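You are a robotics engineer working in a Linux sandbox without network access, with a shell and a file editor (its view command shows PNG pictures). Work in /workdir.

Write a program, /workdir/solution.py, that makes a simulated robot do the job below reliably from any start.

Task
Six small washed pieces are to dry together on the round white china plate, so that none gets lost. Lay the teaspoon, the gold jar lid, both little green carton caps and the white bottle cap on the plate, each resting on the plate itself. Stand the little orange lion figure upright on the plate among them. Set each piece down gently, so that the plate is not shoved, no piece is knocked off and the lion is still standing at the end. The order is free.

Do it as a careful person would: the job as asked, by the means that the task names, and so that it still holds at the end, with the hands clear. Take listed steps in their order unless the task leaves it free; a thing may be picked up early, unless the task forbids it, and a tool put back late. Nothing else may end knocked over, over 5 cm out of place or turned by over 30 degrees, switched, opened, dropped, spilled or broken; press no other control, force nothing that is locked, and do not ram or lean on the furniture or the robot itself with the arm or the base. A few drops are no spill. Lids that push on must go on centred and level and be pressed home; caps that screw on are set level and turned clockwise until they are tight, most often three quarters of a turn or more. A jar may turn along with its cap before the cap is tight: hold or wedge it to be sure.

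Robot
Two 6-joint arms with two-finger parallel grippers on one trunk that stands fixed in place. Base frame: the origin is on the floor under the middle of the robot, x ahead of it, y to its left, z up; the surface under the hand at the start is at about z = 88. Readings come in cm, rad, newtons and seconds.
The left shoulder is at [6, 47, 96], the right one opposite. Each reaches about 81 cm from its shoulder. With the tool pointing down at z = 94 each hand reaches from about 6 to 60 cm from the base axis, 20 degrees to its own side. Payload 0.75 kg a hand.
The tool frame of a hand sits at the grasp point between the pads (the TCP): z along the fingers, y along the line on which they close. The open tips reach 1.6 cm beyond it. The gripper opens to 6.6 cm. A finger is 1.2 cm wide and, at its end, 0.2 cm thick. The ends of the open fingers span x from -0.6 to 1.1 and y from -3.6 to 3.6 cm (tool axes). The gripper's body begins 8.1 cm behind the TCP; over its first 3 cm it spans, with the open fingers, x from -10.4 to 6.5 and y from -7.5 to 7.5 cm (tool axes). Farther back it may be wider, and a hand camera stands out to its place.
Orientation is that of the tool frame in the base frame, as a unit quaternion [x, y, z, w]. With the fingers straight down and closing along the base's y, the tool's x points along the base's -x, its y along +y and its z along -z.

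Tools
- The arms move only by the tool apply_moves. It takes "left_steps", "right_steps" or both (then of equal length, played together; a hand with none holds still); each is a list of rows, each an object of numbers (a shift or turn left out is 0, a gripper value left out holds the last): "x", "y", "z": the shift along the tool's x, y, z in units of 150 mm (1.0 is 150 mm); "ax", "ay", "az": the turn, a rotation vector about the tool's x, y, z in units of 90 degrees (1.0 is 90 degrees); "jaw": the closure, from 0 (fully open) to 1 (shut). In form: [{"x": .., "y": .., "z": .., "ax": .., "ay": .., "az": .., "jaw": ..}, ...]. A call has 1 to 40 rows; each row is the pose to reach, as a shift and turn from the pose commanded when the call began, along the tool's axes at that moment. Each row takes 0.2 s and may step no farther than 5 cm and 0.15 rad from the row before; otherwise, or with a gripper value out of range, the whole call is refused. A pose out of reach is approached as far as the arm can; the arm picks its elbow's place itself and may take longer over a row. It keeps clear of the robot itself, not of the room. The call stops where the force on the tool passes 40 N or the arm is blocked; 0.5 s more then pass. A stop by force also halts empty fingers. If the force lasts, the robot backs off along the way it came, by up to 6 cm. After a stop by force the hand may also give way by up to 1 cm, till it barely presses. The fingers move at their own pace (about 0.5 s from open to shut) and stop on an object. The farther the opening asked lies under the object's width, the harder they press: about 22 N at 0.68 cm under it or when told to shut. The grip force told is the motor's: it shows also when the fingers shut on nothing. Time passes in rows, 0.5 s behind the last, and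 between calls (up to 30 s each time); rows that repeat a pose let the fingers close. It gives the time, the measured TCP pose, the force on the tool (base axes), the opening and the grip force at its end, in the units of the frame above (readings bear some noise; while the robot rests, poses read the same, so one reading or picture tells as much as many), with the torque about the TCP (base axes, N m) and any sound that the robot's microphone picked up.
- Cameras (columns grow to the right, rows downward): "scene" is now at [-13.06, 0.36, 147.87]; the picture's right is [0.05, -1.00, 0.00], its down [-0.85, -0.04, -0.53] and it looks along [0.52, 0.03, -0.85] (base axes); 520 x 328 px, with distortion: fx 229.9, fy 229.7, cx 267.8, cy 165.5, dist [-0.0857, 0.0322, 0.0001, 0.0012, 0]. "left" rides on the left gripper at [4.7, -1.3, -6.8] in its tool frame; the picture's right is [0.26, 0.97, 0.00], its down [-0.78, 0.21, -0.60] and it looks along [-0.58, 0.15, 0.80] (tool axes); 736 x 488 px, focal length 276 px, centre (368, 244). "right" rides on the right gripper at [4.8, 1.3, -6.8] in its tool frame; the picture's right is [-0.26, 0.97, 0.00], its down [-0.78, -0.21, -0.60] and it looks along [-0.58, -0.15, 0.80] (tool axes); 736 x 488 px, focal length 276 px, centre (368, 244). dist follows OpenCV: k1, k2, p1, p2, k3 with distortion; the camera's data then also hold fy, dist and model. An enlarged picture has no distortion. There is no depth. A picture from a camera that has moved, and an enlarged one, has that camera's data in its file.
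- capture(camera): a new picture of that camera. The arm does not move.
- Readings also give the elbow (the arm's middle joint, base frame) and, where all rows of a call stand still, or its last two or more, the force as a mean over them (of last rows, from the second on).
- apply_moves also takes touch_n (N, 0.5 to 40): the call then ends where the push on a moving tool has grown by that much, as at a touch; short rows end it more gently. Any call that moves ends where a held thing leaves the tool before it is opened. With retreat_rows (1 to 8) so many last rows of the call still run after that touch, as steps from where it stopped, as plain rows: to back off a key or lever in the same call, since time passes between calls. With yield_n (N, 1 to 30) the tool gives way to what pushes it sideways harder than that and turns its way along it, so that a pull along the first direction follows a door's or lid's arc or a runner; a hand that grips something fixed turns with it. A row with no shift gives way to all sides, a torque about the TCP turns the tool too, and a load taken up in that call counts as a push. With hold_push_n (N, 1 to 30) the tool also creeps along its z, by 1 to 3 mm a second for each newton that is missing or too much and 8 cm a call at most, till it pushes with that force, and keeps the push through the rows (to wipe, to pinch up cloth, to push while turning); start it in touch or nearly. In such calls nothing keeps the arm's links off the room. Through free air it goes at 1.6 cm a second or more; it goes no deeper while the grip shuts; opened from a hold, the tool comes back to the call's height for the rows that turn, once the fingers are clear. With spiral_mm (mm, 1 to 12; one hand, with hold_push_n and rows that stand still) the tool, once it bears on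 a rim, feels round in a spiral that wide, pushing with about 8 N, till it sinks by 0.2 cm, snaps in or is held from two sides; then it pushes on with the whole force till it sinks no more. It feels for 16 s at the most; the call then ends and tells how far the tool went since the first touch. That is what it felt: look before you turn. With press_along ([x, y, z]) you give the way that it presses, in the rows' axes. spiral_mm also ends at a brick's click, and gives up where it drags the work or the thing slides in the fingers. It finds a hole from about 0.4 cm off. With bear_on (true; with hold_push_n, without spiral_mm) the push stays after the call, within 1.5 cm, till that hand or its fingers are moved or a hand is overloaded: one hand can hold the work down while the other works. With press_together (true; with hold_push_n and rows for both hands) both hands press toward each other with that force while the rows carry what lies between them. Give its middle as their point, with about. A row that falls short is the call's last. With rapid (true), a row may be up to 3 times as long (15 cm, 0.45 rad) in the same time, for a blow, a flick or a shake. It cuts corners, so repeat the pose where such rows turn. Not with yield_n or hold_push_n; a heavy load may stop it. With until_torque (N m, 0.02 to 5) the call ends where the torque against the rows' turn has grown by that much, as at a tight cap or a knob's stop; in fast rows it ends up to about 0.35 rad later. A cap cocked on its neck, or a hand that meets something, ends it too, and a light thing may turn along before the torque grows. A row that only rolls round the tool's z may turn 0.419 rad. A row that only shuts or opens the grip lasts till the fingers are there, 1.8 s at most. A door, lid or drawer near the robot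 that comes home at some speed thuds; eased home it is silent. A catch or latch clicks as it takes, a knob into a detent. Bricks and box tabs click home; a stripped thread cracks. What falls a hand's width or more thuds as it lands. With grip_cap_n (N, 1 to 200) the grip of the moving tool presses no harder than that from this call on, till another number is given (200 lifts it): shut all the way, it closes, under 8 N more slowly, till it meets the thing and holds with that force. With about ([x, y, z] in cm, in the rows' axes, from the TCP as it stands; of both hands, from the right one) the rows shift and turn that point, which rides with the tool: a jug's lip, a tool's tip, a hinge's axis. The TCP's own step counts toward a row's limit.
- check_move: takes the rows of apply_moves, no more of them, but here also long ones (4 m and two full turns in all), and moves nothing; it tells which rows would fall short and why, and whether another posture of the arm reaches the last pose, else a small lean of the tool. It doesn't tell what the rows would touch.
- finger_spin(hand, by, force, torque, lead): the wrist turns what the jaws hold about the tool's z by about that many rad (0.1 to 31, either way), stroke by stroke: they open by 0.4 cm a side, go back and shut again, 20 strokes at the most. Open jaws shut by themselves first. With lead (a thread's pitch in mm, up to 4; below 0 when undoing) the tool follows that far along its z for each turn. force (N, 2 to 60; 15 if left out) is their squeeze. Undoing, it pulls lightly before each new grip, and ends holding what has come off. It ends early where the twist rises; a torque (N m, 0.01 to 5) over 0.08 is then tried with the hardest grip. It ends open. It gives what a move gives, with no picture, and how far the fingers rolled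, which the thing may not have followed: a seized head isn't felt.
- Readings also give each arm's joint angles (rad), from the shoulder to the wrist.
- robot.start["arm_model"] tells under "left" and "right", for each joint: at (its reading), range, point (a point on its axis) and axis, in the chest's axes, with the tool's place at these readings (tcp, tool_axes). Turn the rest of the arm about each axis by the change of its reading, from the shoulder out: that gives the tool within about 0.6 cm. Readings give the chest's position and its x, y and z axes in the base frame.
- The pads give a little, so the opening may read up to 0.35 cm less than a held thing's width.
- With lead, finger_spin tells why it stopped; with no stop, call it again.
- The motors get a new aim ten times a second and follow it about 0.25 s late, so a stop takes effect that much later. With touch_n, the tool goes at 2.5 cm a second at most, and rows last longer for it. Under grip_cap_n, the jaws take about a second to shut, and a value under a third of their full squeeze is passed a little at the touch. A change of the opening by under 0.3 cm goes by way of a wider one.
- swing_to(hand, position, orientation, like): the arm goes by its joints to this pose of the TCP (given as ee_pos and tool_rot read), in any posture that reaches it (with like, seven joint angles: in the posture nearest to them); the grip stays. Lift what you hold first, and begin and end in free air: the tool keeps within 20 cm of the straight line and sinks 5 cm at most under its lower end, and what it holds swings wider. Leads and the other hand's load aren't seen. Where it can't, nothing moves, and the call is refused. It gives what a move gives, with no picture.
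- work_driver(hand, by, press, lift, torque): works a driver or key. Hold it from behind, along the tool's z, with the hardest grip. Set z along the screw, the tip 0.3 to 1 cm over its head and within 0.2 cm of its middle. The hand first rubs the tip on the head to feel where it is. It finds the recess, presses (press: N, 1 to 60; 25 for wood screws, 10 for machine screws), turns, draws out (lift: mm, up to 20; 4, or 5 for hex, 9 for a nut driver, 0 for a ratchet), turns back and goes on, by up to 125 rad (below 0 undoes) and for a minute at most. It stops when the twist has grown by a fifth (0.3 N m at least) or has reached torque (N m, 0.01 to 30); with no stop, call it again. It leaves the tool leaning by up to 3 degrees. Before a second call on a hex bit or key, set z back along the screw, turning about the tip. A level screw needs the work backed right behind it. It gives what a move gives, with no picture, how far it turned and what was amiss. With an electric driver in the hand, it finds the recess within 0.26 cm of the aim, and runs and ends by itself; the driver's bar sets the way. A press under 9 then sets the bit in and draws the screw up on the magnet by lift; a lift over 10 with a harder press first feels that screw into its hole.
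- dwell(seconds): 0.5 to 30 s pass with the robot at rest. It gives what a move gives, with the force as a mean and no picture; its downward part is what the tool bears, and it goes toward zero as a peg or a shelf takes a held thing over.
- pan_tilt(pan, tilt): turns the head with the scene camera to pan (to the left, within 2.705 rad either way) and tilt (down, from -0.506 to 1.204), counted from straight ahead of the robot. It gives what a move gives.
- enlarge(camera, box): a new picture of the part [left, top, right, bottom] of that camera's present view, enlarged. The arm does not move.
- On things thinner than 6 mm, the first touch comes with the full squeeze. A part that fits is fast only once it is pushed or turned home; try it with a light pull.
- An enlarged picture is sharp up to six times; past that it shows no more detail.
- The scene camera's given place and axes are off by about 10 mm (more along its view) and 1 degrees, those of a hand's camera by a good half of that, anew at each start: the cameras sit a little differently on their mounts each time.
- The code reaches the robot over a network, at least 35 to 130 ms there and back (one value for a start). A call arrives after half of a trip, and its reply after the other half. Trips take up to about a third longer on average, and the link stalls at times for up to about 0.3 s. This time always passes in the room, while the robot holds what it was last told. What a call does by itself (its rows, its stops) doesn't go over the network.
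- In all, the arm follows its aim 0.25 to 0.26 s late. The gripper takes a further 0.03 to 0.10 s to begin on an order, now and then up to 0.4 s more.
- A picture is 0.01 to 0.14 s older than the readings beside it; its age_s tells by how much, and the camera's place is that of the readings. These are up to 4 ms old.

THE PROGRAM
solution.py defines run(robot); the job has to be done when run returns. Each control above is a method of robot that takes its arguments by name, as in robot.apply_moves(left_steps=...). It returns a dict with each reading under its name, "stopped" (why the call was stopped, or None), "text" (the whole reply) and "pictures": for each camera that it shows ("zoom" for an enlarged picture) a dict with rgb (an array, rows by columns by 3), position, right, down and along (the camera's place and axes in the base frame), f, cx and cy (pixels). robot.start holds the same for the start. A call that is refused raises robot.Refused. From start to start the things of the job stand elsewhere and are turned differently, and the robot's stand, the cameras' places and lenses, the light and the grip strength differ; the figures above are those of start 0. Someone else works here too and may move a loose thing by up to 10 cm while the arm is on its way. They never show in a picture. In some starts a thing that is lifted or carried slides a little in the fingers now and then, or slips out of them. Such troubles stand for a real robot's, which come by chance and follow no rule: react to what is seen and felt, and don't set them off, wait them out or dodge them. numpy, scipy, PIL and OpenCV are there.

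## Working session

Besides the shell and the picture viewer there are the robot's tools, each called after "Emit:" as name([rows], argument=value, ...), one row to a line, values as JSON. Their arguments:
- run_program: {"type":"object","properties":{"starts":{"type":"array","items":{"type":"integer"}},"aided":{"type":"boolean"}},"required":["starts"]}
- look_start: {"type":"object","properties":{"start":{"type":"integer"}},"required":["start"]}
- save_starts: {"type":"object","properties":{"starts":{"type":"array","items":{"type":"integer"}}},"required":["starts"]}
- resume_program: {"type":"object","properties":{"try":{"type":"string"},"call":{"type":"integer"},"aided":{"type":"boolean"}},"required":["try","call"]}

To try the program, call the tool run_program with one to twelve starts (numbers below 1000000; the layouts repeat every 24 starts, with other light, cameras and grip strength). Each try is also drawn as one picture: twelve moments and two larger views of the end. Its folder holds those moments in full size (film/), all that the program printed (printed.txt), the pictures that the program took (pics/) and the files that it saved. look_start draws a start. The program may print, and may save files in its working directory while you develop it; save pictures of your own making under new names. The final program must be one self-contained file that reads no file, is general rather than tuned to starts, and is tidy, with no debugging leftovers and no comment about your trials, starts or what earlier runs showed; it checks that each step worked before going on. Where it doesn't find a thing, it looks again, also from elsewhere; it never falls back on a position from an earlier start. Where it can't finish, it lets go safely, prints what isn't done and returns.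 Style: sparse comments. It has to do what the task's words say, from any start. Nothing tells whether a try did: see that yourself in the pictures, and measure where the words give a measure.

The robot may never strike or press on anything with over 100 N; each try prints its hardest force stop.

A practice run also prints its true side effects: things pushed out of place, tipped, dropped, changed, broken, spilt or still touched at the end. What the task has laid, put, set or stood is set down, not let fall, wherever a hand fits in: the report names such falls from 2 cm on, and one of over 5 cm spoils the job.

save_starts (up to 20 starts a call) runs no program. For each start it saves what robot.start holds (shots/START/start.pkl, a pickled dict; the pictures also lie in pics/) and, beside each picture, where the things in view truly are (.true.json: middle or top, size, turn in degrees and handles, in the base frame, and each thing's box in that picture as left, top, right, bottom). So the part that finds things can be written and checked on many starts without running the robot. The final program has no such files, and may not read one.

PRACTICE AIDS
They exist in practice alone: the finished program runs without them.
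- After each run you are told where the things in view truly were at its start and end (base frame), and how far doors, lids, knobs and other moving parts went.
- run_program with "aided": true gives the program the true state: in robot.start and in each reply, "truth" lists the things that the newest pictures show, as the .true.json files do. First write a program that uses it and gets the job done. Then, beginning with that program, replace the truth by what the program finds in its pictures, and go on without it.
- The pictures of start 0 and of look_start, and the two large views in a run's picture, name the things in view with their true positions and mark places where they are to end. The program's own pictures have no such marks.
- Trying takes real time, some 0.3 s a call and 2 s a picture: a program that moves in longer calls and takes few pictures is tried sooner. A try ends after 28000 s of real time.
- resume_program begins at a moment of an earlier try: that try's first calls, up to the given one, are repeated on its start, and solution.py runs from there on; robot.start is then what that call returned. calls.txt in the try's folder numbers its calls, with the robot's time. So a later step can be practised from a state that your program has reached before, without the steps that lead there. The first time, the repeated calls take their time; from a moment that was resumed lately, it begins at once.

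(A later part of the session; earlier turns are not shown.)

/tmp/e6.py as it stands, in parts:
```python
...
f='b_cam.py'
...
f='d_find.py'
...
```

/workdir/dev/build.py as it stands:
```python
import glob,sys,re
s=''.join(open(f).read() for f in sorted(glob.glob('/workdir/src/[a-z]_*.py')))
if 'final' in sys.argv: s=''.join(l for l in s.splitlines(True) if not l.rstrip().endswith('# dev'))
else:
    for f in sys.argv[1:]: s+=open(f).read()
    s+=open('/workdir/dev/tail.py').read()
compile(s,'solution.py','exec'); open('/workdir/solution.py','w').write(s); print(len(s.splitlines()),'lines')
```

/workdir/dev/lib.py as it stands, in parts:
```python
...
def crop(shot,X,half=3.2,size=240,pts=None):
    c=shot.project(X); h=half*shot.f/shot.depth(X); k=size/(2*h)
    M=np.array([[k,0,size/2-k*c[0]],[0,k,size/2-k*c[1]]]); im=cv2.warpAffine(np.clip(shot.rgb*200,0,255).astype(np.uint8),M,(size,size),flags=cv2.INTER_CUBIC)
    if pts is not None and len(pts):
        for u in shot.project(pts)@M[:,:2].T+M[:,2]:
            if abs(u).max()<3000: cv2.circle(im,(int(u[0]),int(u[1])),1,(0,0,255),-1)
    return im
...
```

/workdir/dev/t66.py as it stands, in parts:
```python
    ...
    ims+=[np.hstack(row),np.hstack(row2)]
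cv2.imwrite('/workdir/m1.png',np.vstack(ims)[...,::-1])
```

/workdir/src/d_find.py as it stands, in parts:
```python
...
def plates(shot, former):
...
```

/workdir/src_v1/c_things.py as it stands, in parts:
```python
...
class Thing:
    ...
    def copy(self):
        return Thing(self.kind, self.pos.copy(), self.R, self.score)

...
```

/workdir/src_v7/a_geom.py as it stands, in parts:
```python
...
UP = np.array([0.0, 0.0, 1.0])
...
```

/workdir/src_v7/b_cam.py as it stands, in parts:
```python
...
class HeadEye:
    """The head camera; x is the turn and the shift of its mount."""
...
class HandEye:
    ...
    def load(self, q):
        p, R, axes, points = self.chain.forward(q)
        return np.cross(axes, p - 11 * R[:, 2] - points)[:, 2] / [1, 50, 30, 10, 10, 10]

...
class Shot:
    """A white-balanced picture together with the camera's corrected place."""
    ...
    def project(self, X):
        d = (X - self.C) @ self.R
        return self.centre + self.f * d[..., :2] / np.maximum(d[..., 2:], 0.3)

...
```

```bash
cd /workdir/dev; export OMP_NUM_THREADS=1 OPENBLAS_NUM_THREADS=1
timeout 300 python sim.py plain 0 3 | tail -8; python build.py final; cd ..; cp solution.py dev/final_v7.py; grep -n "dev\b\|open(\|pickle\|truth" solution.py; python -m pyflakes solution.py 2>&1 | head; python -c "import solution"; awk 'length>120' solution.py | wc -l; wc -l solution.py
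```

```text
0  Rgol:0.15 Rtea:0.30 Lgre:0.30 Rgre:0.00 Lwhi:0.40 Llio:0.65  q5 0.58 room 0.18   8s
1  Rgol:0.40 Rtea:0.30 Lgre:0.00 Rgre:0.00 Lwhi:0.50 Llio:0.50  q5 0.40 room 0.22   9s
2  Rgol:0.30 Rtea:0.15 Lgre:0.30 Rgre:0.15 Lwhi:0.50 Llio:0.40  q5 0.46 room 0.19   8s
1816 lines
python3.13: No module named pyflakes
0
1816 solution.py
```

Emit:
run_program(starts=[120,121,122,123,124,125,126,127,128,129,130,131])

```text
start 120: the program ran to its end; ended at 326 s after 194 calls; force stops 0; side effects: none; picture: runs/021_start120/film.png
truly, at the start (base frame, cm): teaspoon middle [28.8, -32.9, 88.7], turned -41.0 degrees; side plate middle [42.0, -6.0, 89.0], turned -171.0 degrees; lid middle [50.0, -22.0, 88.7], turned -90.0 degrees; lid middle [39.0, 16.0, 88.5], turned -90.0 degrees; lid middle [40.0, -20.0, 88.5], turned -90.0 degrees; washing-up liquid cap middle [30.0, 12.0, 88.9], turned -90.0 degrees; lion straw topper middle [57.4, 3.8, 90.0], turned 34.0 degrees; top linen unit drawer middle [42.1, 4.1, 77.2], slid to 0.0 (shut 0.0, open 38.5); spray bottle trigger middle [65.0, -18.3, 110.5], turned to -0.0 degrees (shut 0.0, open 20.0); spray bottle middle [65.0, -22.0, 101.5], turned -90.0 degrees; kitchen roll middle [65.0, 26.0, 99.5], turned -90.0 degrees
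truly, at the end (base frame, cm): teaspoon middle [41.9, -6.2, 89.4], turned 63.0 degrees; side plate middle [42.0, -6.0, 89.0], turned -171.0 degrees; lid middle [45.9, -9.2, 89.7], turned -128.0 degrees; lid middle [34.9, -5.1, 89.6], turned -75.0 degrees; lid middle [47.6, -3.7, 89.4], turned -49.0 degrees; washing-up liquid cap middle [40.4, 0.8, 90.0], turned -106.0 degrees; lion straw topper middle [38.7, -4.0, 90.6], turned -45.0 degrees
truly, parts that move: top linen unit drawer slides from 0 (shut) to 385 (open) mm: 0 at the start, 0 to 0 on the way, 0 at the end; spray bottle trigger turns from 0 (shut) to 20 (open) degrees: -0 at the start, -0 to -0 on the way, -0 at the end; second linen unit drawer slides from 0 (shut) to 385 (open) mm: 0 at the start, 0 to 0 on the way, 0 at the end; pure water lever turns from 0 (shut) to 80 (open) degrees: 0 at the start, 0 to 0 on the way, 0 at the end; filtered water lever turns from 0 (shut) to 80 (open) degrees: 0 at the start, 0 to 0 on the way, 0 at the end
All six pieces are on the plate, and the lion stands.

start 121: the program ran to its end; ended at 329 s after 195 calls; force stops 0; side effects: none; picture: runs/021_start121/film.png
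truly, at the start (base frame, cm): teaspoon middle [29.0, -21.9, 88.7], turned -99.0 degrees; side plate middle [40.8, 0.6, 89.0], turned -94.0 degrees; lid middle [50.0, -17.0, 88.7], turned -90.0 degrees; lid middle [39.0, 21.0, 88.5], turned -90.0 degrees; lid middle [40.0, -15.0, 88.5], turned -90.0 degrees; washing-up liquid cap middle [30.0, 17.0, 88.9], turned -90.0 degrees; lion straw topper middle [58.7, 11.2, 90.0], turned -115.0 degrees; top linen unit drawer middle [42.1, 9.1, 77.2], slid to 0.0 (shut 0.0, open 38.5); spray bottle trigger middle [65.0, -13.3, 110.5], turned to -0.0 degrees (shut 0.0, open 20.0); spray bottle middle [65.0, -17.0, 101.5], turned -90.0 degrees; kitchen roll middle [65.0, 31.0, 99.5], turned -90.0 degrees
truly, at the end (base frame, cm): teaspoon middle [42.3, -3.4, 89.7], turned -161.0 degrees; side plate middle [40.8, 0.6, 89.0], turned -93.0 degrees; lid middle [45.5, 2.2, 89.6], turned -73.0 degrees; lid middle [36.1, 3.3, 89.2], turned -90.0 degrees; lid middle [35.1, -0.5, 89.3], turned -109.0 degrees; washing-up liquid cap middle [40.3, 5.4, 89.5], turned -55.0 degrees; lion straw topper middle [39.7, -0.2, 90.6], turned -135.0 degrees; kitchen roll middle [65.0, 31.0, 99.5], turned -90.0 degrees; pure water lever middle [64.0, -47.7, 93.0], turned to 0.0 degrees (shut 0.0, open 80.0)
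truly, parts that move: top linen unit drawer slides from 0 (shut) to 385 (open) mm: 0 at the start, 0 to 0 on the way, 0 at the end; spray bottle trigger turns from 0 (shut) to 20 (open) degrees: -0 at the start, -0 to -0 on the way, -0 at the end; pure water lever turns from 0 (shut) to 80 (open) degrees: 0 at the start, 0 to 0 on the way, 0 at the end; second linen unit drawer slides from 0 (shut) to 385 (open) mm: 0 at the start, 0 to 0 on the way, 0 at the end; filtered water lever turns from 0 (shut) to 80 (open) degrees: 0 at the start, 0 to 0 on the way, 0 at the end
All six pieces are on the plate, and the lion stands.

start 122: the program ran to its end; ended at 333 s after 193 calls; force stops 0; side effects: none; picture: runs/021_start122/film.png
truly, at the start (base frame, cm): teaspoon middle [41.8, -28.7, 88.7], turned 9.0 degrees; side plate middle [44.6, -6.1, 89.0], turned 96.0 degrees; lid middle [55.0, -22.0, 88.7], turned -90.0 degrees; lid middle [44.0, 16.0, 88.5], turned -90.0 degrees; lid middle [45.0, -20.0, 88.5], turned -90.0 degrees; washing-up liquid cap middle [35.0, 12.0, 88.9], turned -90.0 degrees; lion straw topper middle [57.2, 13.8, 90.0], turned -25.0 degrees; top linen unit drawer middle [47.1, 4.1, 77.2], slid to 0.0 (shut 0.0, open 38.5); spray bottle trigger middle [70.0, -18.3, 110.5], turned to -0.0 degrees (shut 0.0, open 20.0); spray bottle middle [70.0, -22.0, 101.5], turned -90.0 degrees; heater power button middle [50.4, -31.3, 144.0], slid to -0.0 (shut 0.0, open 0.4)
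truly, at the end (base frame, cm): teaspoon middle [44.8, -8.0, 89.7], turned 84.0 degrees; side plate middle [44.6, -6.1, 89.0], turned 96.0 degrees; lid middle [49.9, -7.6, 89.7], turned -109.0 degrees; lid middle [42.5, 0.3, 89.5], turned -120.0 degrees; lid middle [49.7, -1.9, 89.5], turned -70.0 degrees; washing-up liquid cap middle [39.3, -3.0, 89.8], turned -46.0 degrees; lion straw topper middle [40.9, -7.8, 90.6], turned -50.0 degrees; heater temperature dial middle [49.8, -46.5, 143.0], turned to 0.0 degrees (shut -45.0, open 45.0)
truly, parts that move: top linen unit drawer slides from 0 (shut) to 385 (open) mm: 0 at the start, 0 to 0 on the way, 0 at the end; spray bottle trigger turns from 0 (shut) to 20 (open) degrees: -0 at the start, -0 to -0 on the way, -0 at the end; heater power button slides from 0 (shut) to 4 (open) mm: -0 at the start, -0 to -0 on the way, -0 at the end; heater temperature dial turns from -45 (shut) to 45 (open) degrees: 0 at the start, 0 to 0 on the way, 0 at the end; second linen unit drawer slides from 0 (shut) to 385 (open) mm: 0 at the start, 0 to 0 on the way, 0 at the end; pure water lever turns from 0 (shut) to 80 (open) degrees: 0 at the start, 0 to 0 on the way, 0 at the end; filtered water lever turns from 0 (shut) to 80 (open) degrees: 0 at the start, 0 to 0 on the way, 0 at the end
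All six pieces are on the plate, and the lion stands.

start 123: the program ran to its end; ended at 349 s after 189 calls; force stops 0; side effects: none; picture: runs/021_start123/film.png
truly, at the start (base frame, cm): teaspoon middle [30.9, -18.0, 88.7], turned 110.0 degrees; side plate middle [48.6, 8.6, 89.0], turned 67.0 degrees; lid middle [50.0, -12.0, 88.7], turned -90.0 degrees; lid middle [39.0, 26.0, 88.5], turned -90.0 degrees; lid middle [40.0, -10.0, 88.5], turned -90.0 degrees; washing-up liquid cap middle [30.0, 22.0, 88.9], turned -90.0 degrees; lion straw topper middle [51.2, 40.5, 90.0], turned 82.0 degrees; kitchen roll middle [65.0, 36.0, 99.5], turned -90.0 degrees; top linen unit drawer middle [42.1, 14.1, 77.2], slid to 0.0 (shut 0.0, open 38.5); spray bottle middle [65.0, -12.0, 101.5], turned -90.0 degrees; heater power button middle [45.4, -21.3, 144.0], slid to -0.0 (shut 0.0, open 0.4)
truly, at the end (base frame, cm): teaspoon middle [50.7, 12.2, 89.7], turned 152.0 degrees; side plate middle [48.6, 8.6, 89.0], turned 67.0 degrees; lid middle [46.8, 3.3, 89.8], turned -77.0 degrees; lid middle [48.1, 9.5, 89.2], turned -168.0 degrees; lid middle [42.2, 6.4, 89.5], turned -111.0 degrees; washing-up liquid cap middle [43.6, 10.9, 89.7], turned -19.0 degrees; lion straw topper middle [52.2, 6.7, 90.6], turned 101.0 degrees; heater temperature dial middle [44.8, -36.5, 143.0], turned to 0.0 degrees (shut -45.0, open 45.0); heater power button middle [45.4, -21.3, 144.0], slid to -0.0 (shut 0.0, open 0.4); kitchen roll middle [65.0, 36.0, 99.5], turned -90.0 degrees; pure water lever middle [64.0, -42.8, 93.0], turned to 0.0 degrees (shut 0.0, open 80.0)
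truly, parts that move: top linen unit drawer slides from 0 (shut) to 385 (open) mm: 0 at the start, 0 to 0 on the way, 0 at the end; heater power button slides from 0 (shut) to 4 (open) mm: -0 at the start, -0 to -0 on the way, -0 at the end; heater temperature dial turns from -45 (shut) to 45 (open) degrees: 0 at the start, 0 to 0 on the way, 0 at the end; pure water lever turns from 0 (shut) to 80 (open) degrees: 0 at the start, 0 to 0 on the way, 0 at the end; filtered water lever turns from 0 (shut) to 80 (open) degrees: 0 at the start, 0 to 0 on the way, 0 at the end; tap spout turns from -35 (shut) to 75 (open) degrees: 0 at the start, 0 to 0 on the way, 0 at the end; spray bottle trigger turns from 0 (shut) to 20 (open) degrees: -0 at the start, -0 to -0 on the way, -0 at the end; second linen unit drawer slides from 0 (shut) to 385 (open) mm: 0 at the start, 0 to 0 on the way, 0 at the end
All six pieces are on the plate, and the lion stands.

start 124: the program ran to its end; ended at 320 s after 190 calls; force stops 0; side effects: none; picture: runs/021_start124/film.png
truly, at the start (base frame, cm): teaspoon middle [32.1, -22.8, 88.7], turned -110.0 degrees; side plate middle [32.3, 2.0, 89.0], turned -170.0 degrees; lid middle [50.0, -17.0, 88.7], turned -90.0 degrees; lid middle [39.0, 21.0, 88.5], turned -90.0 degrees; lid middle [40.0, -15.0, 88.5], turned -90.0 degrees; washing-up liquid cap middle [30.0, 17.0, 88.9], turned -90.0 degrees; lion straw topper middle [57.9, 21.9, 90.0], turned -163.0 degrees; top linen unit drawer middle [42.1, 9.1, 77.2], slid to 0.0 (shut 0.0, open 38.5); spray bottle trigger middle [65.0, -13.3, 110.5], turned to -0.0 degrees (shut 0.0, open 20.0); spray bottle middle [65.0, -17.0, 101.5], turned -90.0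 degrees
truly, at the end (base frame, cm): teaspoon middle [31.8, 0.9, 89.4], turned -128.0 degrees; side plate middle [32.2, 1.9, 89.0], turned -171.0 degrees; lid middle [27.5, 3.9, 89.7], turned -112.0 degrees; lid middle [33.2, -4.1, 89.4], turned -115.0 degrees; lid middle [38.0, 3.8, 89.4], turned -75.0 degrees; washing-up liquid cap middle [32.5, 7.7, 89.7], turned -130.0 degrees; lion straw topper middle [35.7, -0.2, 90.6], turned 125.0 degrees; kitchen roll middle [65.0, 31.0, 99.5], turned -90.0 degrees; pure water lever middle [64.0, -47.8, 93.0], turned to 0.0 degrees (shut 0.0, open 80.0)
truly, parts that move: top linen unit drawer slides from 0 (shut) to 385 (open) mm: 0 at the start, 0 to 0 on the way, 0 at the end; spray bottle trigger turns from 0 (shut) to 20 (open) degrees: -0 at the start, -0 to -0 on the way, -0 at the end; pure water lever turns from 0 (shut) to 80 (open) degrees: 0 at the start, 0 to 0 on the way, 0 at the end; second linen unit drawer slides from 0 (shut) to 385 (open) mm: 0 at the start, 0 to 0 on the way, 0 at the end; filtered water lever turns from 0 (shut) to 80 (open) degrees: 0 at the start, 0 to 0 on the way, 0 at the end
All six pieces are on the plate, and the lion stands.

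start 125: the program ran to its end; ended at 329 s after 194 calls; force stops 0; side effects: none; picture: runs/021_start125/film.png
truly, at the start (base frame, cm): teaspoon middle [35.4, -21.5, 88.7], turned -2.0 degrees; side plate middle [46.7, 0.1, 89.0], turned -98.0 degrees; lid middle [50.0, -17.0, 88.7], turned -90.0 degrees; lid middle [39.0, 21.0, 88.5], turned -90.0 degrees; lid middle [40.0, -15.0, 88.5], turned -90.0 degrees; washing-up liquid cap middle [30.0, 17.0, 88.9], turned -90.0 degrees; lion straw topper middle [50.6, 24.2, 90.0], turned 7.0 degrees; top linen unit drawer middle [42.1, 9.1, 77.2], slid to 0.0 (shut 0.0, open 38.5); spray bottle trigger middle [65.0, -13.3, 110.5], turned to -0.0 degrees (shut 0.0, open 20.0); spray bottle middle [65.0, -17.0, 101.5], turned -90.0 degrees; kitchen roll middle [65.0, 31.0, 99.5], turned -90.0 degrees
truly, at the end (base frame, cm): teaspoon middle [46.5, -0.2, 89.4], turned 42.0 degrees; side plate middle [46.7, 0.1, 89.0], turned -98.0 degrees; lid middle [51.2, -3.2, 89.8], turned -115.0 degrees; lid middle [40.9, -0.7, 89.4], turned -71.0 degrees; lid middle [45.8, -5.1, 89.2], turned -53.0 degrees; washing-up liquid cap middle [47.1, 6.5, 89.9], turned -100.0 degrees; lion straw topper middle [43.8, 2.7, 90.6], turned 36.0 degrees; heater temperature dial middle [44.8, -41.5, 143.0], turned to 0.0 degrees (shut -45.0, open 45.0); kitchen roll middle [65.0, 31.0, 99.5], turned -90.0 degrees; pure water lever middle [64.0, -47.8, 93.0], turned to 0.0 degrees (shut 0.0, open 80.0)
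truly, parts that move: top linen unit drawer slides from 0 (shut) to 385 (open) mm: 0 at the start, 0 to 0 on the way, 0 at the end; spray bottle trigger turns from 0 (shut) to 20 (open) degrees: -0 at the start, -0 to -0 on the way, -0 at the end; pure water lever turns from 0 (shut) to 80 (open) degrees: 0 at the start, 0 to 0 on the way, 0 at the end; heater temperature dial turns from -45 (shut) to 45 (open) degrees: 0 at the start, 0 to 0 on the way, 0 at the end; second linen unit drawer slides from 0 (shut) to 385 (open) mm: 0 at the start, 0 to 0 on the way, 0 at the end; filtered water lever turns from 0 (shut) to 80 (open) degrees: 0 at the start, 0 to 0 on the way, 0 at the end
All six pieces are on the plate, and the lion stands.

start 126: the program ran to its end; ended at 367 s after 214 calls; force stops 0; side effects: none; picture: runs/021_start126/film.png
truly, at the start (base frame, cm): teaspoon middle [42.2, -31.8, 88.7], turned 93.0 degrees; side plate middle [50.6, -2.0, 89.0], turned -157.0 degrees; lid middle [50.0, -22.0, 88.7], turned -90.0 degrees; lid middle [39.0, 16.0, 88.5], turned -90.0 degrees; lid middle [40.0, -20.0, 88.5], turned -90.0 degrees; washing-up liquid cap middle [30.0, 12.0, 88.9], turned -90.0 degrees; lion straw topper middle [45.3, 21.4, 90.0], turned 156.0 degrees; spray bottle trigger middle [65.0, -18.3, 110.5], turned to -0.0 degrees (shut 0.0, open 20.0); spray bottle middle [65.0, -22.0, 101.5], turned -90.0 degrees; top linen unit drawer middle [42.1, 4.1, 77.2], slid to 0.0 (shut 0.0, open 38.5); heater plug middle [73.8, -27.7, 94.2], turned -90.0 degrees; kitchen roll middle [65.0, 26.0, 99.5], turned -90.0 degrees; pure water lever middle [64.0, -52.7, 93.0], turned to 0.0 degrees (shut 0.0, open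 80.0)
truly, at the end (base frame, cm): teaspoon middle [49.5, -3.6, 89.5], turned -131.0 degrees; side plate middle [50.6, -2.0, 89.0], turned -157.0 degrees; lid middle [54.3, -5.7, 89.7], turned -114.0 degrees; lid middle [47.9, 4.3, 89.5], turned -111.0 degrees; lid middle [43.9, -3.6, 89.5], turned -114.0 degrees; washing-up liquid cap middle [52.5, 4.3, 89.9], turned -59.0 degrees; lion straw topper middle [47.0, -0.3, 90.6], turned 105.0 degrees; heater temperature dial middle [44.8, -46.5, 143.0], turned to 0.0 degrees (shut -45.0, open 45.0); kitchen roll middle [65.0, 26.0, 99.5], turned -90.0 degrees
truly, parts that move: spray bottle trigger turns from 0 (shut) to 20 (open) degrees: -0 at the start, -0 to -0 on the way, -0 at the end; top linen unit drawer slides from 0 (shut) to 385 (open) mm: 0 at the start, 0 to 0 on the way, 0 at the end; pure water lever turns from 0 (shut) to 80 (open) degrees: 0 at the start, 0 to 0 on the way, 0 at the end; heater temperature dial turns from -45 (shut) to 45 (open) degrees: 0 at the start, 0 to 0 on the way, 0 at the end; second linen unit drawer slides from 0 (shut) to 385 (open) mm: 0 at the start, 0 to 0 on the way, 0 at the end; filtered water lever turns from 0 (shut) to 80 (open) degrees: 0 at the start, 0 to 0 on the way, 0 at the end
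All six pieces are on the plate, and the lion stands.

start 127: the program ran to its end; ended at 374 s after 207 calls; force stops 0; side effects: none; picture: runs/021_start127/film.png
truly, at the start (base frame, cm): teaspoon middle [33.9, -30.6, 88.7], turned 20.0 degrees; side plate middle [49.9, 0.7, 89.0], turned 13.0 degrees; lid middle [50.0, -22.0, 88.7], turned -90.0 degrees; lid middle [39.0, 16.0, 88.5], turned -90.0 degrees; lid middle [40.0, -20.0, 88.5], turned -90.0 degrees; washing-up liquid cap middle [30.0, 12.0, 88.9], turned -90.0 degrees; lion straw topper middle [38.6, 22.3, 90.0], turned 29.0 degrees; top linen unit drawer middle [42.1, 4.1, 77.2], slid to 0.0 (shut 0.0, open 38.5); spray bottle trigger middle [65.0, -18.3, 110.5], turned to -0.0 degrees (shut 0.0, open 20.0); spray bottle middle [65.0, -22.0, 101.5], turned -90.0 degrees; kitchen roll middle [65.0, 26.0, 99.5], turned -90.0 degrees
truly, at the end (base frame, cm): teaspoon middle [49.2, -0.3, 89.5], turned 43.0 degrees; side plate middle [49.9, 0.7, 89.0], turned 13.0 degrees; lid middle [53.2, -3.5, 89.7], turned -43.0 degrees; lid middle [44.1, -0.4, 89.4], turned -65.0 degrees; lid middle [43.3, 3.6, 89.6], turned -110.0 degrees; washing-up liquid cap middle [51.1, 7.5, 89.9], turned -111.0 degrees; lion straw topper middle [47.4, 4.0, 90.6], turned 73.0 degrees
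truly, parts that move: top linen unit drawer slides from 0 (shut) to 385 (open) mm: 0 at the start, 0 to 0 on the way, 0 at the end; spray bottle trigger turns from 0 (shut) to 20 (open) degrees: -0 at the start, -0 to -0 on the way, -0 at the end; second linen unit drawer slides from 0 (shut) to 385 (open) mm: 0 at the start, 0 to 0 on the way, 0 at the end; pure water lever turns from 0 (shut) to 80 (open) degrees: 0 at the start, 0 to 0 on the way, 0 at the end; filtered water lever turns from 0 (shut) to 80 (open) degrees: 0 at the start, 0 to 0 on the way, 0 at the end
the teaspoon is not where it was
All six pieces are on the plate, and the lion stands.

start 128: the program ran to its end; ended at 403 s after 222 calls; force stops 0; side effects: none; picture: runs/021_start128/film.png
truly, at the start (base frame, cm): teaspoon middle [35.9, -29.2, 88.7], turned 116.0 degrees; side plate middle [47.3, 5.4, 89.0], turned 67.0 degrees; lid middle [50.0, -17.0, 88.7], turned -90.0 degrees; lid middle [39.0, 21.0, 88.5], turned -90.0 degrees; lid middle [40.0, -15.0, 88.5], turned -90.0 degrees; washing-up liquid cap middle [30.0, 17.0, 88.9], turned -90.0 degrees; lion straw topper middle [48.8, 29.9, 90.0], turned -122.0 degrees; top linen unit drawer middle [42.1, 9.1, 77.2], slid to 0.0 (shut 0.0, open 38.5); kitchen roll middle [65.0, 31.0, 99.5], turned -90.0 degrees; spray bottle trigger middle [65.0, -13.3, 110.5], turned to -0.0 degrees (shut 0.0, open 20.0); spray bottle middle [65.0, -17.0, 101.5], turned -90.0 degrees
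truly, at the end (base frame, cm): teaspoon middle [50.0, 8.9, 89.7], turned -38.0 degrees; side plate middle [47.3, 5.4, 89.0], turned 67.0 degrees; lid middle [42.4, 4.2, 89.7], turned -87.0 degrees; lid middle [43.2, 9.9, 89.4], turned -166.0 degrees; lid middle [45.9, -0.3, 89.2], turned -49.0 degrees; washing-up liquid cap middle [50.4, 0.3, 89.8], turned -69.0 degrees; lion straw topper middle [48.4, 4.8, 90.6], turned -129.0 degrees; kitchen roll middle [65.0, 31.0, 99.5], turned -90.0 degrees; pure water lever middle [64.0, -47.7, 93.0], turned to 0.0 degrees (shut 0.0, open 80.0)
truly, parts that move: top linen unit drawer slides from 0 (shut) to 385 (open) mm: 0 at the start, 0 to 0 on the way, 0 at the end; spray bottle trigger turns from 0 (shut) to 20 (open) degrees: -0 at the start, -0 to -0 on the way, -0 at the end; pure water lever turns from 0 (shut) to 80 (open) degrees: 0 at the start, 0 to 0 on the way, 0 at the end; second linen unit drawer slides from 0 (shut) to 385 (open) mm: 0 at the start, 0 to 0 on the way, 0 at the end; filtered water lever turns from 0 (shut) to 80 (open) degrees: 0 at the start, 0 to 0 on the way, 0 at the end
All six pieces are on the plate, and the lion stands.

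start 129: the program ran to its end; ended at 323 s after 194 calls; force stops 0; side effects: none; picture: runs/021_start129/film.png
truly, at the start (base frame, cm): teaspoon middle [38.7, -20.8, 88.7], turned 158.0 degrees; side plate middle [40.7, 5.2, 89.0], turned 99.0 degrees; lid middle [50.0, -12.0, 88.7], turned -90.0 degrees; lid middle [39.0, 26.0, 88.5], turned -90.0 degrees; lid middle [40.0, -10.0, 88.5], turned -90.0 degrees; washing-up liquid cap middle [30.0, 22.0, 88.9], turned -90.0 degrees; lion straw topper middle [37.3, 34.7, 90.0], turned -29.0 degrees; kitchen roll middle [65.0, 36.0, 99.5], turned -90.0 degrees; top linen unit drawer middle [42.1, 14.1, 77.2], slid to 0.0 (shut 0.0, open 38.5); spray bottle trigger middle [65.0, -8.3, 110.5], turned to -0.0 degrees (shut 0.0, open 20.0); spray bottle middle [65.0, -12.0, 101.5], turned -90.0 degrees
truly, at the end (base frame, cm): teaspoon middle [36.6, 6.8, 89.7], turned -113.0 degrees; side plate middle [40.7, 5.2, 89.0], turned 99.0 degrees; lid middle [39.9, 0.3, 89.6], turned -74.0 degrees; lid middle [45.4, 6.6, 89.2], turned -69.0 degrees; lid middle [45.7, 2.6, 89.2], turned -103.0 degrees; washing-up liquid cap middle [43.5, 10.6, 89.8], turned -157.0 degrees; lion straw topper middle [40.6, 6.6, 90.6], turned -92.0 degrees; heater temperature dial middle [44.8, -36.5, 143.0], turned to 0.0 degrees (shut -45.0, open 45.0); kitchen roll middle [65.0, 36.0, 99.5], turned -90.0 degrees; pure water lever middle [64.0, -42.7, 93.0], turned to 0.0 degrees (shut 0.0, open 80.0)
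truly, parts that move: top linen unit drawer slides from 0 (shut) to 385 (open) mm: 0 at the start, 0 to 0 on the way, 0 at the end; spray bottle trigger turns from 0 (shut) to 20 (open) degrees: -0 at the start, -0 to -0 on the way, -0 at the end; pure water lever turns from 0 (shut) to 80 (open) degrees: 0 at the start, 0 to 0 on the way, 0 at the end; filtered water lever turns from 0 (shut) to 80 (open) degrees: 0 at the start, 0 to 0 on the way, 0 at the end; tap spout turns from -35 (shut) to 75 (open) degrees: 0 at the start, 0 to 0 on the way, 0 at the end; heater temperature dial turns from -45 (shut) to 45 (open) degrees: 0 at the start, 0 to 0 on the way, 0 at the end; second linen unit drawer slides from 0 (shut) to 385 (open) mm: 0 at the start, 0 to 0 on the way, 0 at the end
All six pieces are on the plate, and the lion stands.

start 130: the program ran to its end; ended at 339 s after 195 calls; force stops 0; side effects: none; picture: runs/021_start130/film.png
truly, at the start (base frame, cm): teaspoon middle [35.6, -16.5, 88.7], turned -73.0 degrees; side plate middle [54.7, 2.2, 89.0], turned 95.0 degrees; lid middle [55.0, -17.0, 88.7], turned -90.0 degrees; lid middle [44.0, 21.0, 88.5], turned -90.0 degrees; lid middle [45.0, -15.0, 88.5], turned -90.0 degrees; washing-up liquid cap middle [35.0, 17.0, 88.9], turned -90.0 degrees; lion straw topper middle [51.5, 22.5, 90.0], turned 99.0 degrees; top linen unit drawer middle [47.1, 9.1, 77.2], slid to 0.0 (shut 0.0, open 38.5); kitchen roll middle [70.0, 31.0, 99.5], turned -90.0 degrees; spray bottle trigger middle [70.0, -13.3, 110.5], turned to -0.0 degrees (shut 0.0, open 20.0); spray bottle middle [70.0, -17.0, 101.5], turned -90.0 degrees
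truly, at the end (base frame, cm): teaspoon middle [55.7, 5.6, 89.7], turned -33.0 degrees; side plate middle [54.8, 2.0, 89.0], turned 95.0 degrees; lid middle [54.5, -3.5, 89.7], turned -81.0 degrees; lid middle [57.9, 7.7, 89.5], turned -129.0 degrees; lid middle [59.5, -3.5, 89.6], turned -91.0 degrees; washing-up liquid cap middle [49.4, 5.3, 89.9], turned -71.0 degrees; lion straw topper middle [53.0, 2.6, 90.6], turned 66.0 degrees; heater temperature dial middle [49.8, -41.5, 143.0], turned to 0.0 degrees (shut -45.0, open 45.0)
truly, parts that move: top linen unit drawer slides from 0 (shut) to 385 (open) mm: 0 at the start, 0 to 0 on the way, 0 at the end; spray bottle trigger turns from 0 (shut) to 20 (open) degrees: -0 at the start, -0 to -0 on the way, -0 at the end; heater temperature dial turns from -45 (shut) to 45 (open) degrees: 0 at the start, 0 to 0 on the way, 0 at the end; second linen unit drawer slides from 0 (shut) to 385 (open) mm: 0 at the start, 0 to 0 on the way, 0 at the end; pure water lever turns from 0 (shut) to 80 (open) degrees: 0 at the start, 0 to 0 on the way, 0 at the end; filtered water lever turns from 0 (shut) to 80 (open) degrees: 0 at the start, 0 to 0 on the way, 0 at the end
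All six pieces are on the plate, and the lion stands.

start 131: the program ran to its end; ended at 427 s after 241 calls; force stops 0; side effects: none; picture: runs/021_start131/film.png
truly, at the start (base frame, cm): teaspoon middle [36.8, -22.8, 88.7], turned -36.0 degrees; side plate middle [54.6, 10.0, 89.0], turned -66.0 degrees; lid middle [50.0, -12.0, 88.7], turned -90.0 degrees; lid middle [39.0, 26.0, 88.5], turned -90.0 degrees; lid middle [40.0, -10.0, 88.5], turned -90.0 degrees; washing-up liquid cap middle [30.0, 22.0, 88.9], turned -90.0 degrees; lion straw topper middle [45.4, 37.6, 90.0], turned 134.0 degrees; top linen unit drawer middle [42.1, 14.1, 77.2], slid to 0.0 (shut 0.0, open 38.5); spray bottle trigger middle [65.0, -8.3, 110.5], turned to -0.0 degrees (shut 0.0, open 20.0); spray bottle middle [65.0, -12.0, 101.5], turned -90.0 degrees; kitchen roll middle [65.0, 36.0, 99.5], turned -90.0 degrees
truly, at the end (base frame, cm): teaspoon middle [57.4, 12.3, 89.6], turned 125.0 degrees; side plate middle [54.6, 10.0, 89.0], turned -66.0 degrees; lid middle [51.0, 5.6, 89.8], turned -79.0 degrees; lid middle [59.2, 15.1, 89.5], turned -54.0 degrees; lid middle [47.5, 9.9, 89.6], turned -40.0 degrees; washing-up liquid cap middle [56.9, 6.6, 89.5], turned -65.0 degrees; lion straw topper middle [51.6, 11.9, 90.6], turned 40.0 degrees; kitchen roll middle [65.0, 36.0, 99.5], turned -90.0 degrees; pure water lever middle [64.0, -42.8, 93.0], turned to 0.0 degrees (shut 0.0, open 80.0); pink hand towel middle [26.5, -58.5, 72.3], its own corners [[24.6, -48.9, 59.8], [25.4, -68.4, 59.8], [27.6, -67.9, 65.1], [27.7, -48.6, 65.2]], 8% lying open
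truly, parts that move: top linen unit drawer slides from 0 (shut) to 385 (open) mm: 0 at the start, 0 to 0 on the way, 0 at the end; spray bottle trigger turns from 0 (shut) to 20 (open) degrees: -0 at the start, -0 to -0 on the way, -0 at the end; heater temperature dial turns from -45 (shut) to 45 (open) degrees: 0 at the start, 0 to 0 on the way, 0 at the end; tap spout turns from -35 (shut) to 75 (open) degrees: 0 at the start, 0 to 0 on the way, 0 at the end; pure water lever turns from 0 (shut) to 80 (open) degrees: 0 at the start, 0 to 0 on the way, 0 at the end; filtered water lever turns from 0 (shut) to 80 (open) degrees: 0 at the start, 0 to 0 on the way, 0 at the end; second linen unit drawer slides from 0 (shut) to 385 (open) mm: 0 at the start, 0 to 0 on the way, 0 at the end
the right arm fell short: stopped in row 22 (right hand): the held thing left the tool; the commanded pose is now the measured one
All six pieces are on the plate, and the lion stands.
```

```bash
cd /workdir/runs; ls 021_start131 021_start131/film; cat 021_start131/printed.txt | head; python - <<'E'
from PIL import Image
im=Image.open('/workdir/runs/021_start131/film.png'); print(im.size)
E
```

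```text
021_start131:
calls.txt
film
film.png
pics
printed.txt
solution.py

021_start131/film:
00_0s.png
01_25s.png
02_52s.png
03_87s.png
04_111s.png
05_139s.png
06_167s.png
07_201s.png
08_243s.png
09_310s.png
10_365s.png
11_427s.png
the right arm fell short: stopped in row 22 (right hand): the held thing left the tool; the commanded pose is now the measured one
All six pieces are on the plate, and the lion stands.
(1280, 1000)
```

View /workdir/runs/021_start131/film.png

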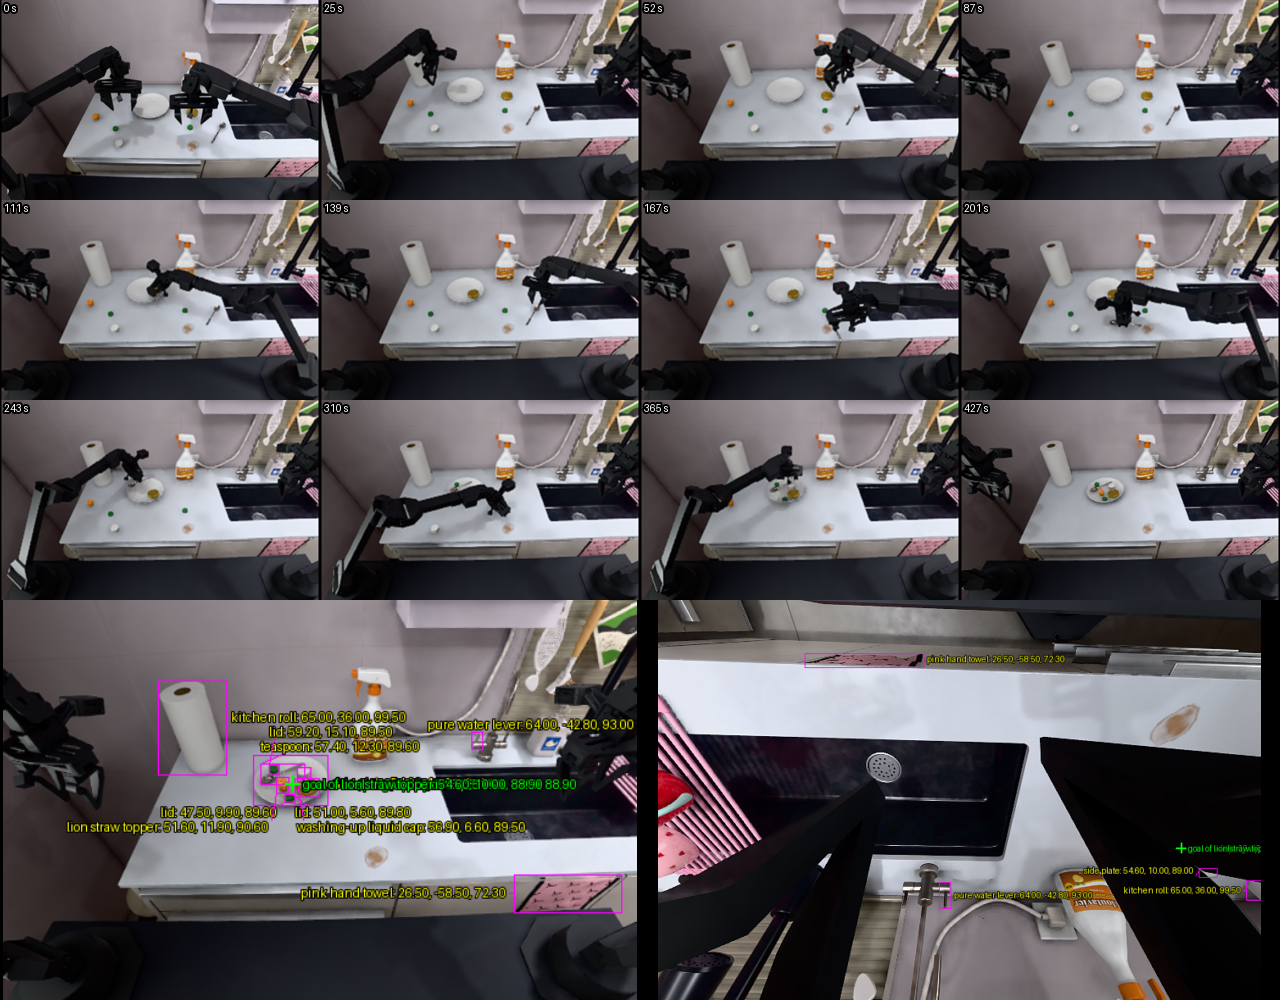

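```bash
cd /workdir/runs; ls 021_start131/pics | tail -16; cat 021_start131/pics/$(ls 021_start131/pics | grep json | tail -1); sed -n 70,95p 021_start131/calls.txt; ls 021_start131/pics | tr '\n' ' ' | sed 's/[0-9]*_[a-z]*.json//g'
```

```text
255_left.json
255_left.png
258_left.json
258_left.png
266_zoom.json
266_zoom.png
267_zoom.json
267_zoom.png
268_zoom.json
268_zoom.png
269_zoom.json
269_zoom.png
271_left.json
271_left.png
273_left.json
273_left.png
{"position": [38.8, 10.19, 105.42], "right": [-0.2746, 0.9592, -0.0681], "down": [0.6768, 0.2431, 0.6948], "along": [0.683, 0.1447, -0.7159], "f": 275.6, "cx": 368.0, "cy": 244.0, "age_s": 0.035}70 138.8 s apply_moves
71 138.9 s capture
72 141.2 s apply_moves
73 141.2 s capture
74 143.1 s apply_moves
75 144.1 s apply_moves
76 145.6 s apply_moves
77 147.2 s apply_moves
78 152.1 s apply_moves
79 153.1 s apply_moves
80 155.6 s apply_moves
81 160.9 s apply_moves
82 161.7 s swing_to
83 161.7 s enlarge
84 161.8 s enlarge
85 161.9 s enlarge
86 161.9 s enlarge
87 167.0 s apply_moves
88 167.0 s capture
89 172.5 s apply_moves
90 172.5 s capture
91 177.5 s apply_moves
92 187.7 s apply_moves
93 187.8 s capture
94 190.0 s apply_moves
95 190.1 s capture
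 000_left.png  000_right.png  000_scene.png  004_scene.png  005_zoom.png  006_zoom.png  007_zoom.png  008_zoom.png  011_left.png  013_left.png  016_left.png  018_left.png  021_left.png  023_left.png  026_left.png  030_right.png  032_right.png  035_right.png  037_right.png  040_right.png  042_right.png  045_right.png  048_zoom.png  049_zoom.png  050_zoom.png  051_zoom.png  054_right.png  058_right.png  066_right.png  067_zoom.png  068_right.png  070_right.png  080_zoom.png  081_zoom.png  082_zoom.png  083_zoom.png  086_right.png  088_right.png  100_zoom.png  101_zoom.png  102_zoom.png  103_zoom.png  106_right.png  108_right.png  113_right.png  115_right.png  122_right.png  123_zoom.png  133_zoom.png  134_zoom.png  135_zoom.png  136_zoom.png  140_left.png  142_left.png  149_left.png  150_zoom.png  160_zoom.png  161_zoom.png  162_zoom.png  163_zoom.png  165_left.png  167_left.png  174_left.png  175_zoom.png  176_left.png  178_left.png  186_zoom.png  187_zoom.png  188_zoom.png  189_zoom.png  192_left.png  194_left.png  201_left.png  202_zoom.png  203_left.png  205_left.png  215_zoom.png  216_zoom.png  217_zoom.png  218_zoom.png  220_left.png  222_left.png  229_left.png  230_zoom.png  239_zoom.png  240_zoom.png  241_zoom.png  242_zoom.png  244_left.png  246_left.png  253_left.png  254_zoom.png  255_left.png  258_left.png  266_zoom.png  267_zoom.png  268_zoom.png  269_zoom.png  271_left.png  273_left.png 
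```

```bash
cd /workdir/dev; export OMP_NUM_THREADS=1 OPENBLAS_NUM_THREADS=1
cat > ends.py <<'E'
from lib import *
runs=sorted(sum([glob.glob(f'/workdir/runs/{p}') for p in sys.argv[1:]],[]))
ims=[]
for run in runs:
    z=sorted(glob.glob(run+'/pics/*_zoom.png'))[-3:]
    S=[Shot(dict(json.load(open(f[:-4]+'.json')),rgb=cv2.imread(f)[...,::-1]),HeadEye()) for f in z]
    c=[(p.score,s,p) for s in S for p in plates(s,None)]
    _,s,p=max(c,key=lambda x:x[0]-0.001*np.linalg.norm(x[1].project(x[2].pos)-x[1].centre))
    im=crop(s,p.pos+UP,11.5,330).copy(); cv2.putText(im,run.split('start')[1],(4,18),0,0.6,(255,0,0),2); ims.append(im)
while len(ims)%4: ims.append(ims[0]*0)
cv2.imwrite('/workdir/m1.png',np.vstack([np.hstack(ims[i:i+4]) for i in range(0,len(ims),4)])[...,::-1])
E
python ends.py '021_*'
```

```text
(no output)
```

View /workdir/m1.png

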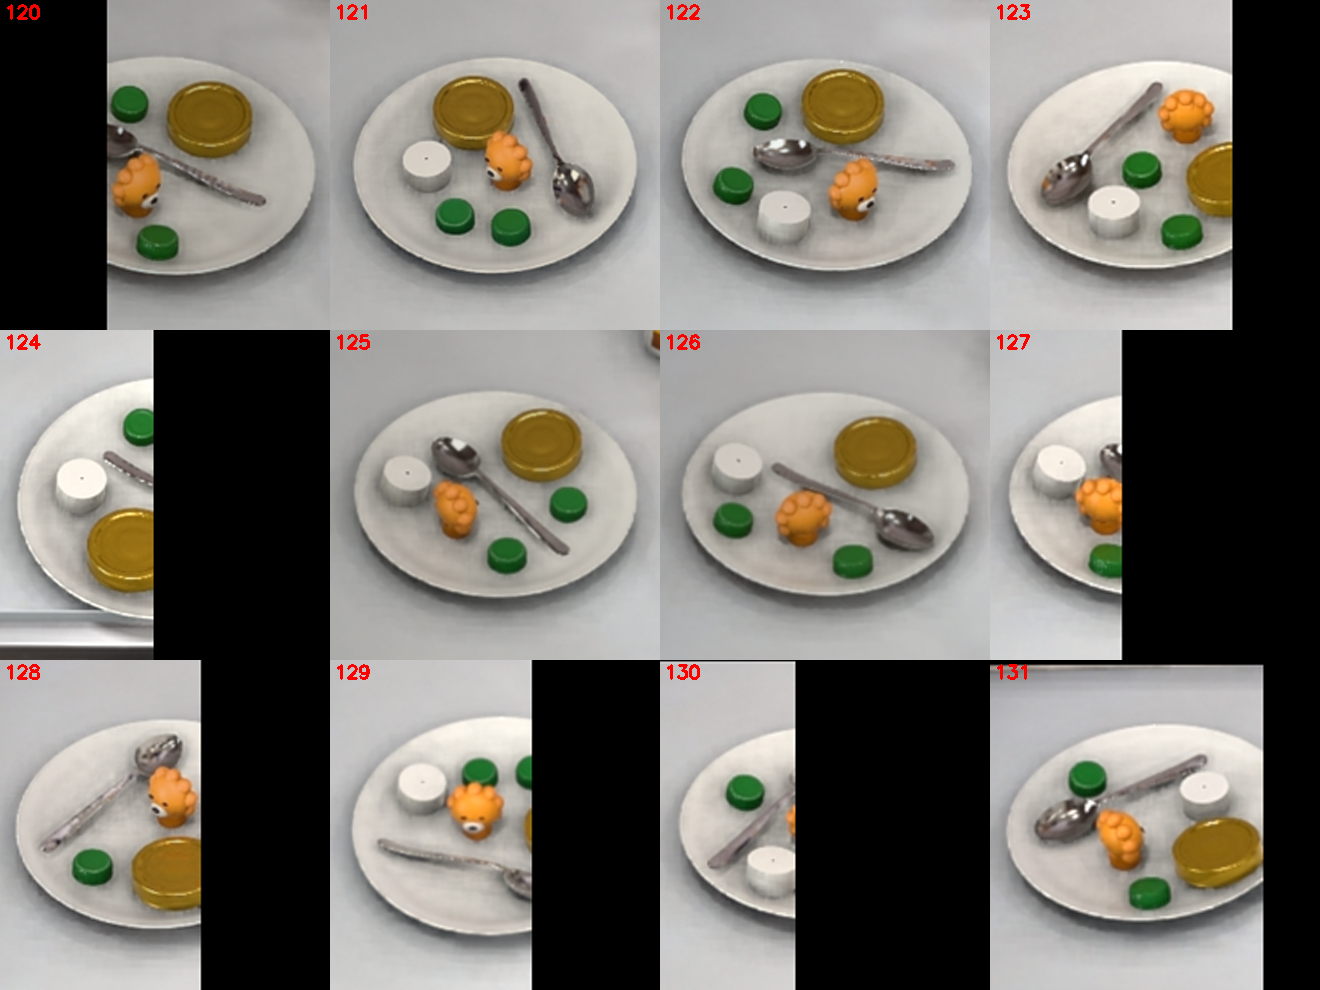

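```bash
cd /workdir/dev; export OMP_NUM_THREADS=1 OPENBLAS_NUM_THREADS=1
sed -i 's/key=lambda x:x\[0\]-0.001\*/key=lambda x:(x[0]>0.7)-0.001*/' ends.py; python ends.py '021_*'
```

```text
(no output)
```

View /workdir/m1.png

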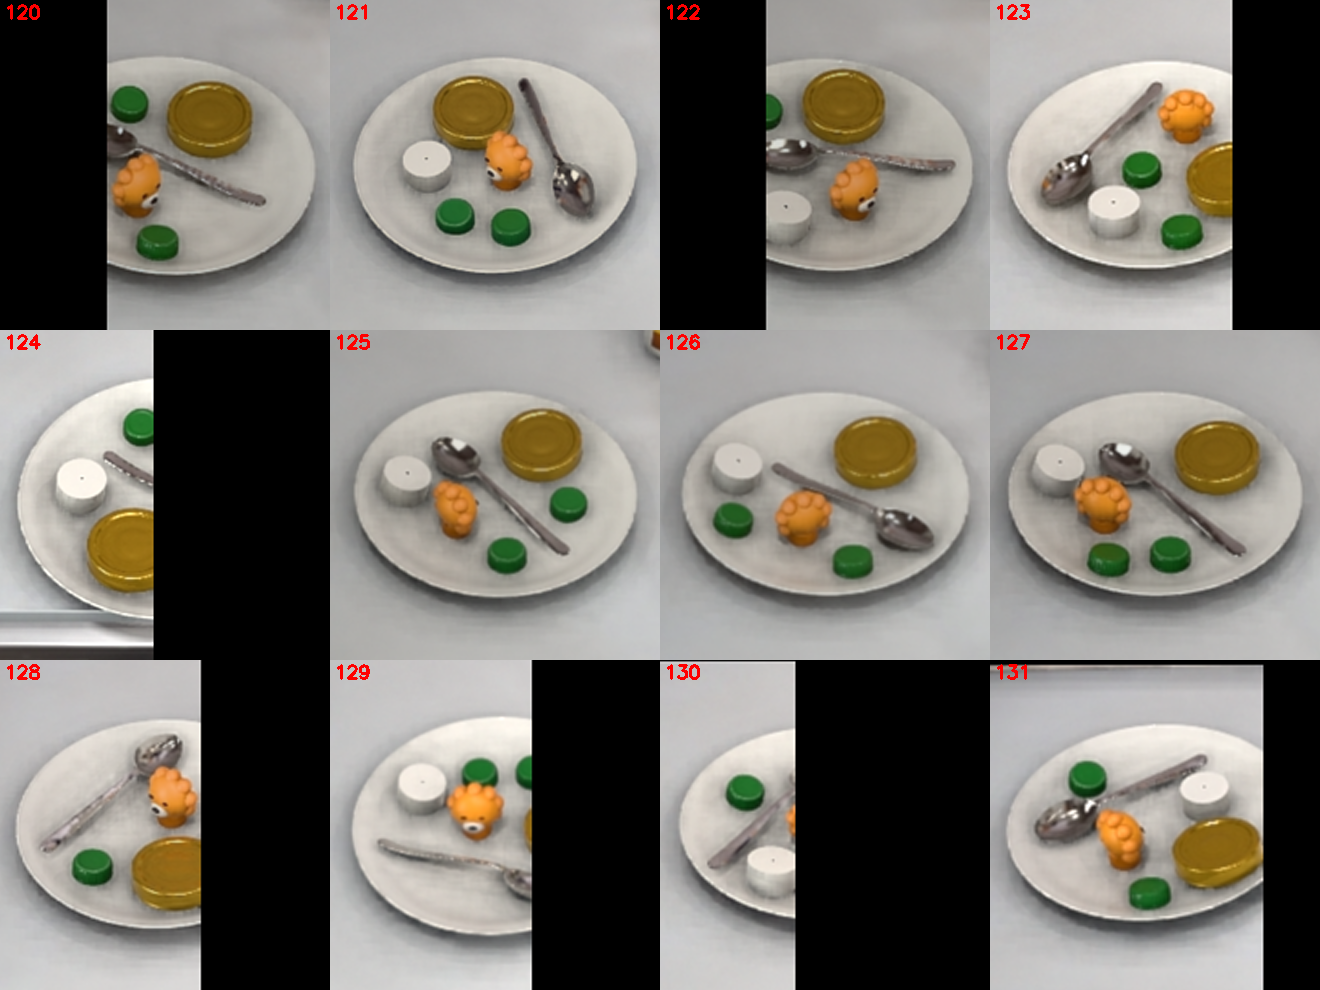

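```bash
cd /workdir/dev; export OMP_NUM_THREADS=1 OPENBLAS_NUM_THREADS=1
sed -i 's/x\[1\].centre/x[1].size\/2/' ends.py; python ends.py '021_*'
```

```text
(no output)
```

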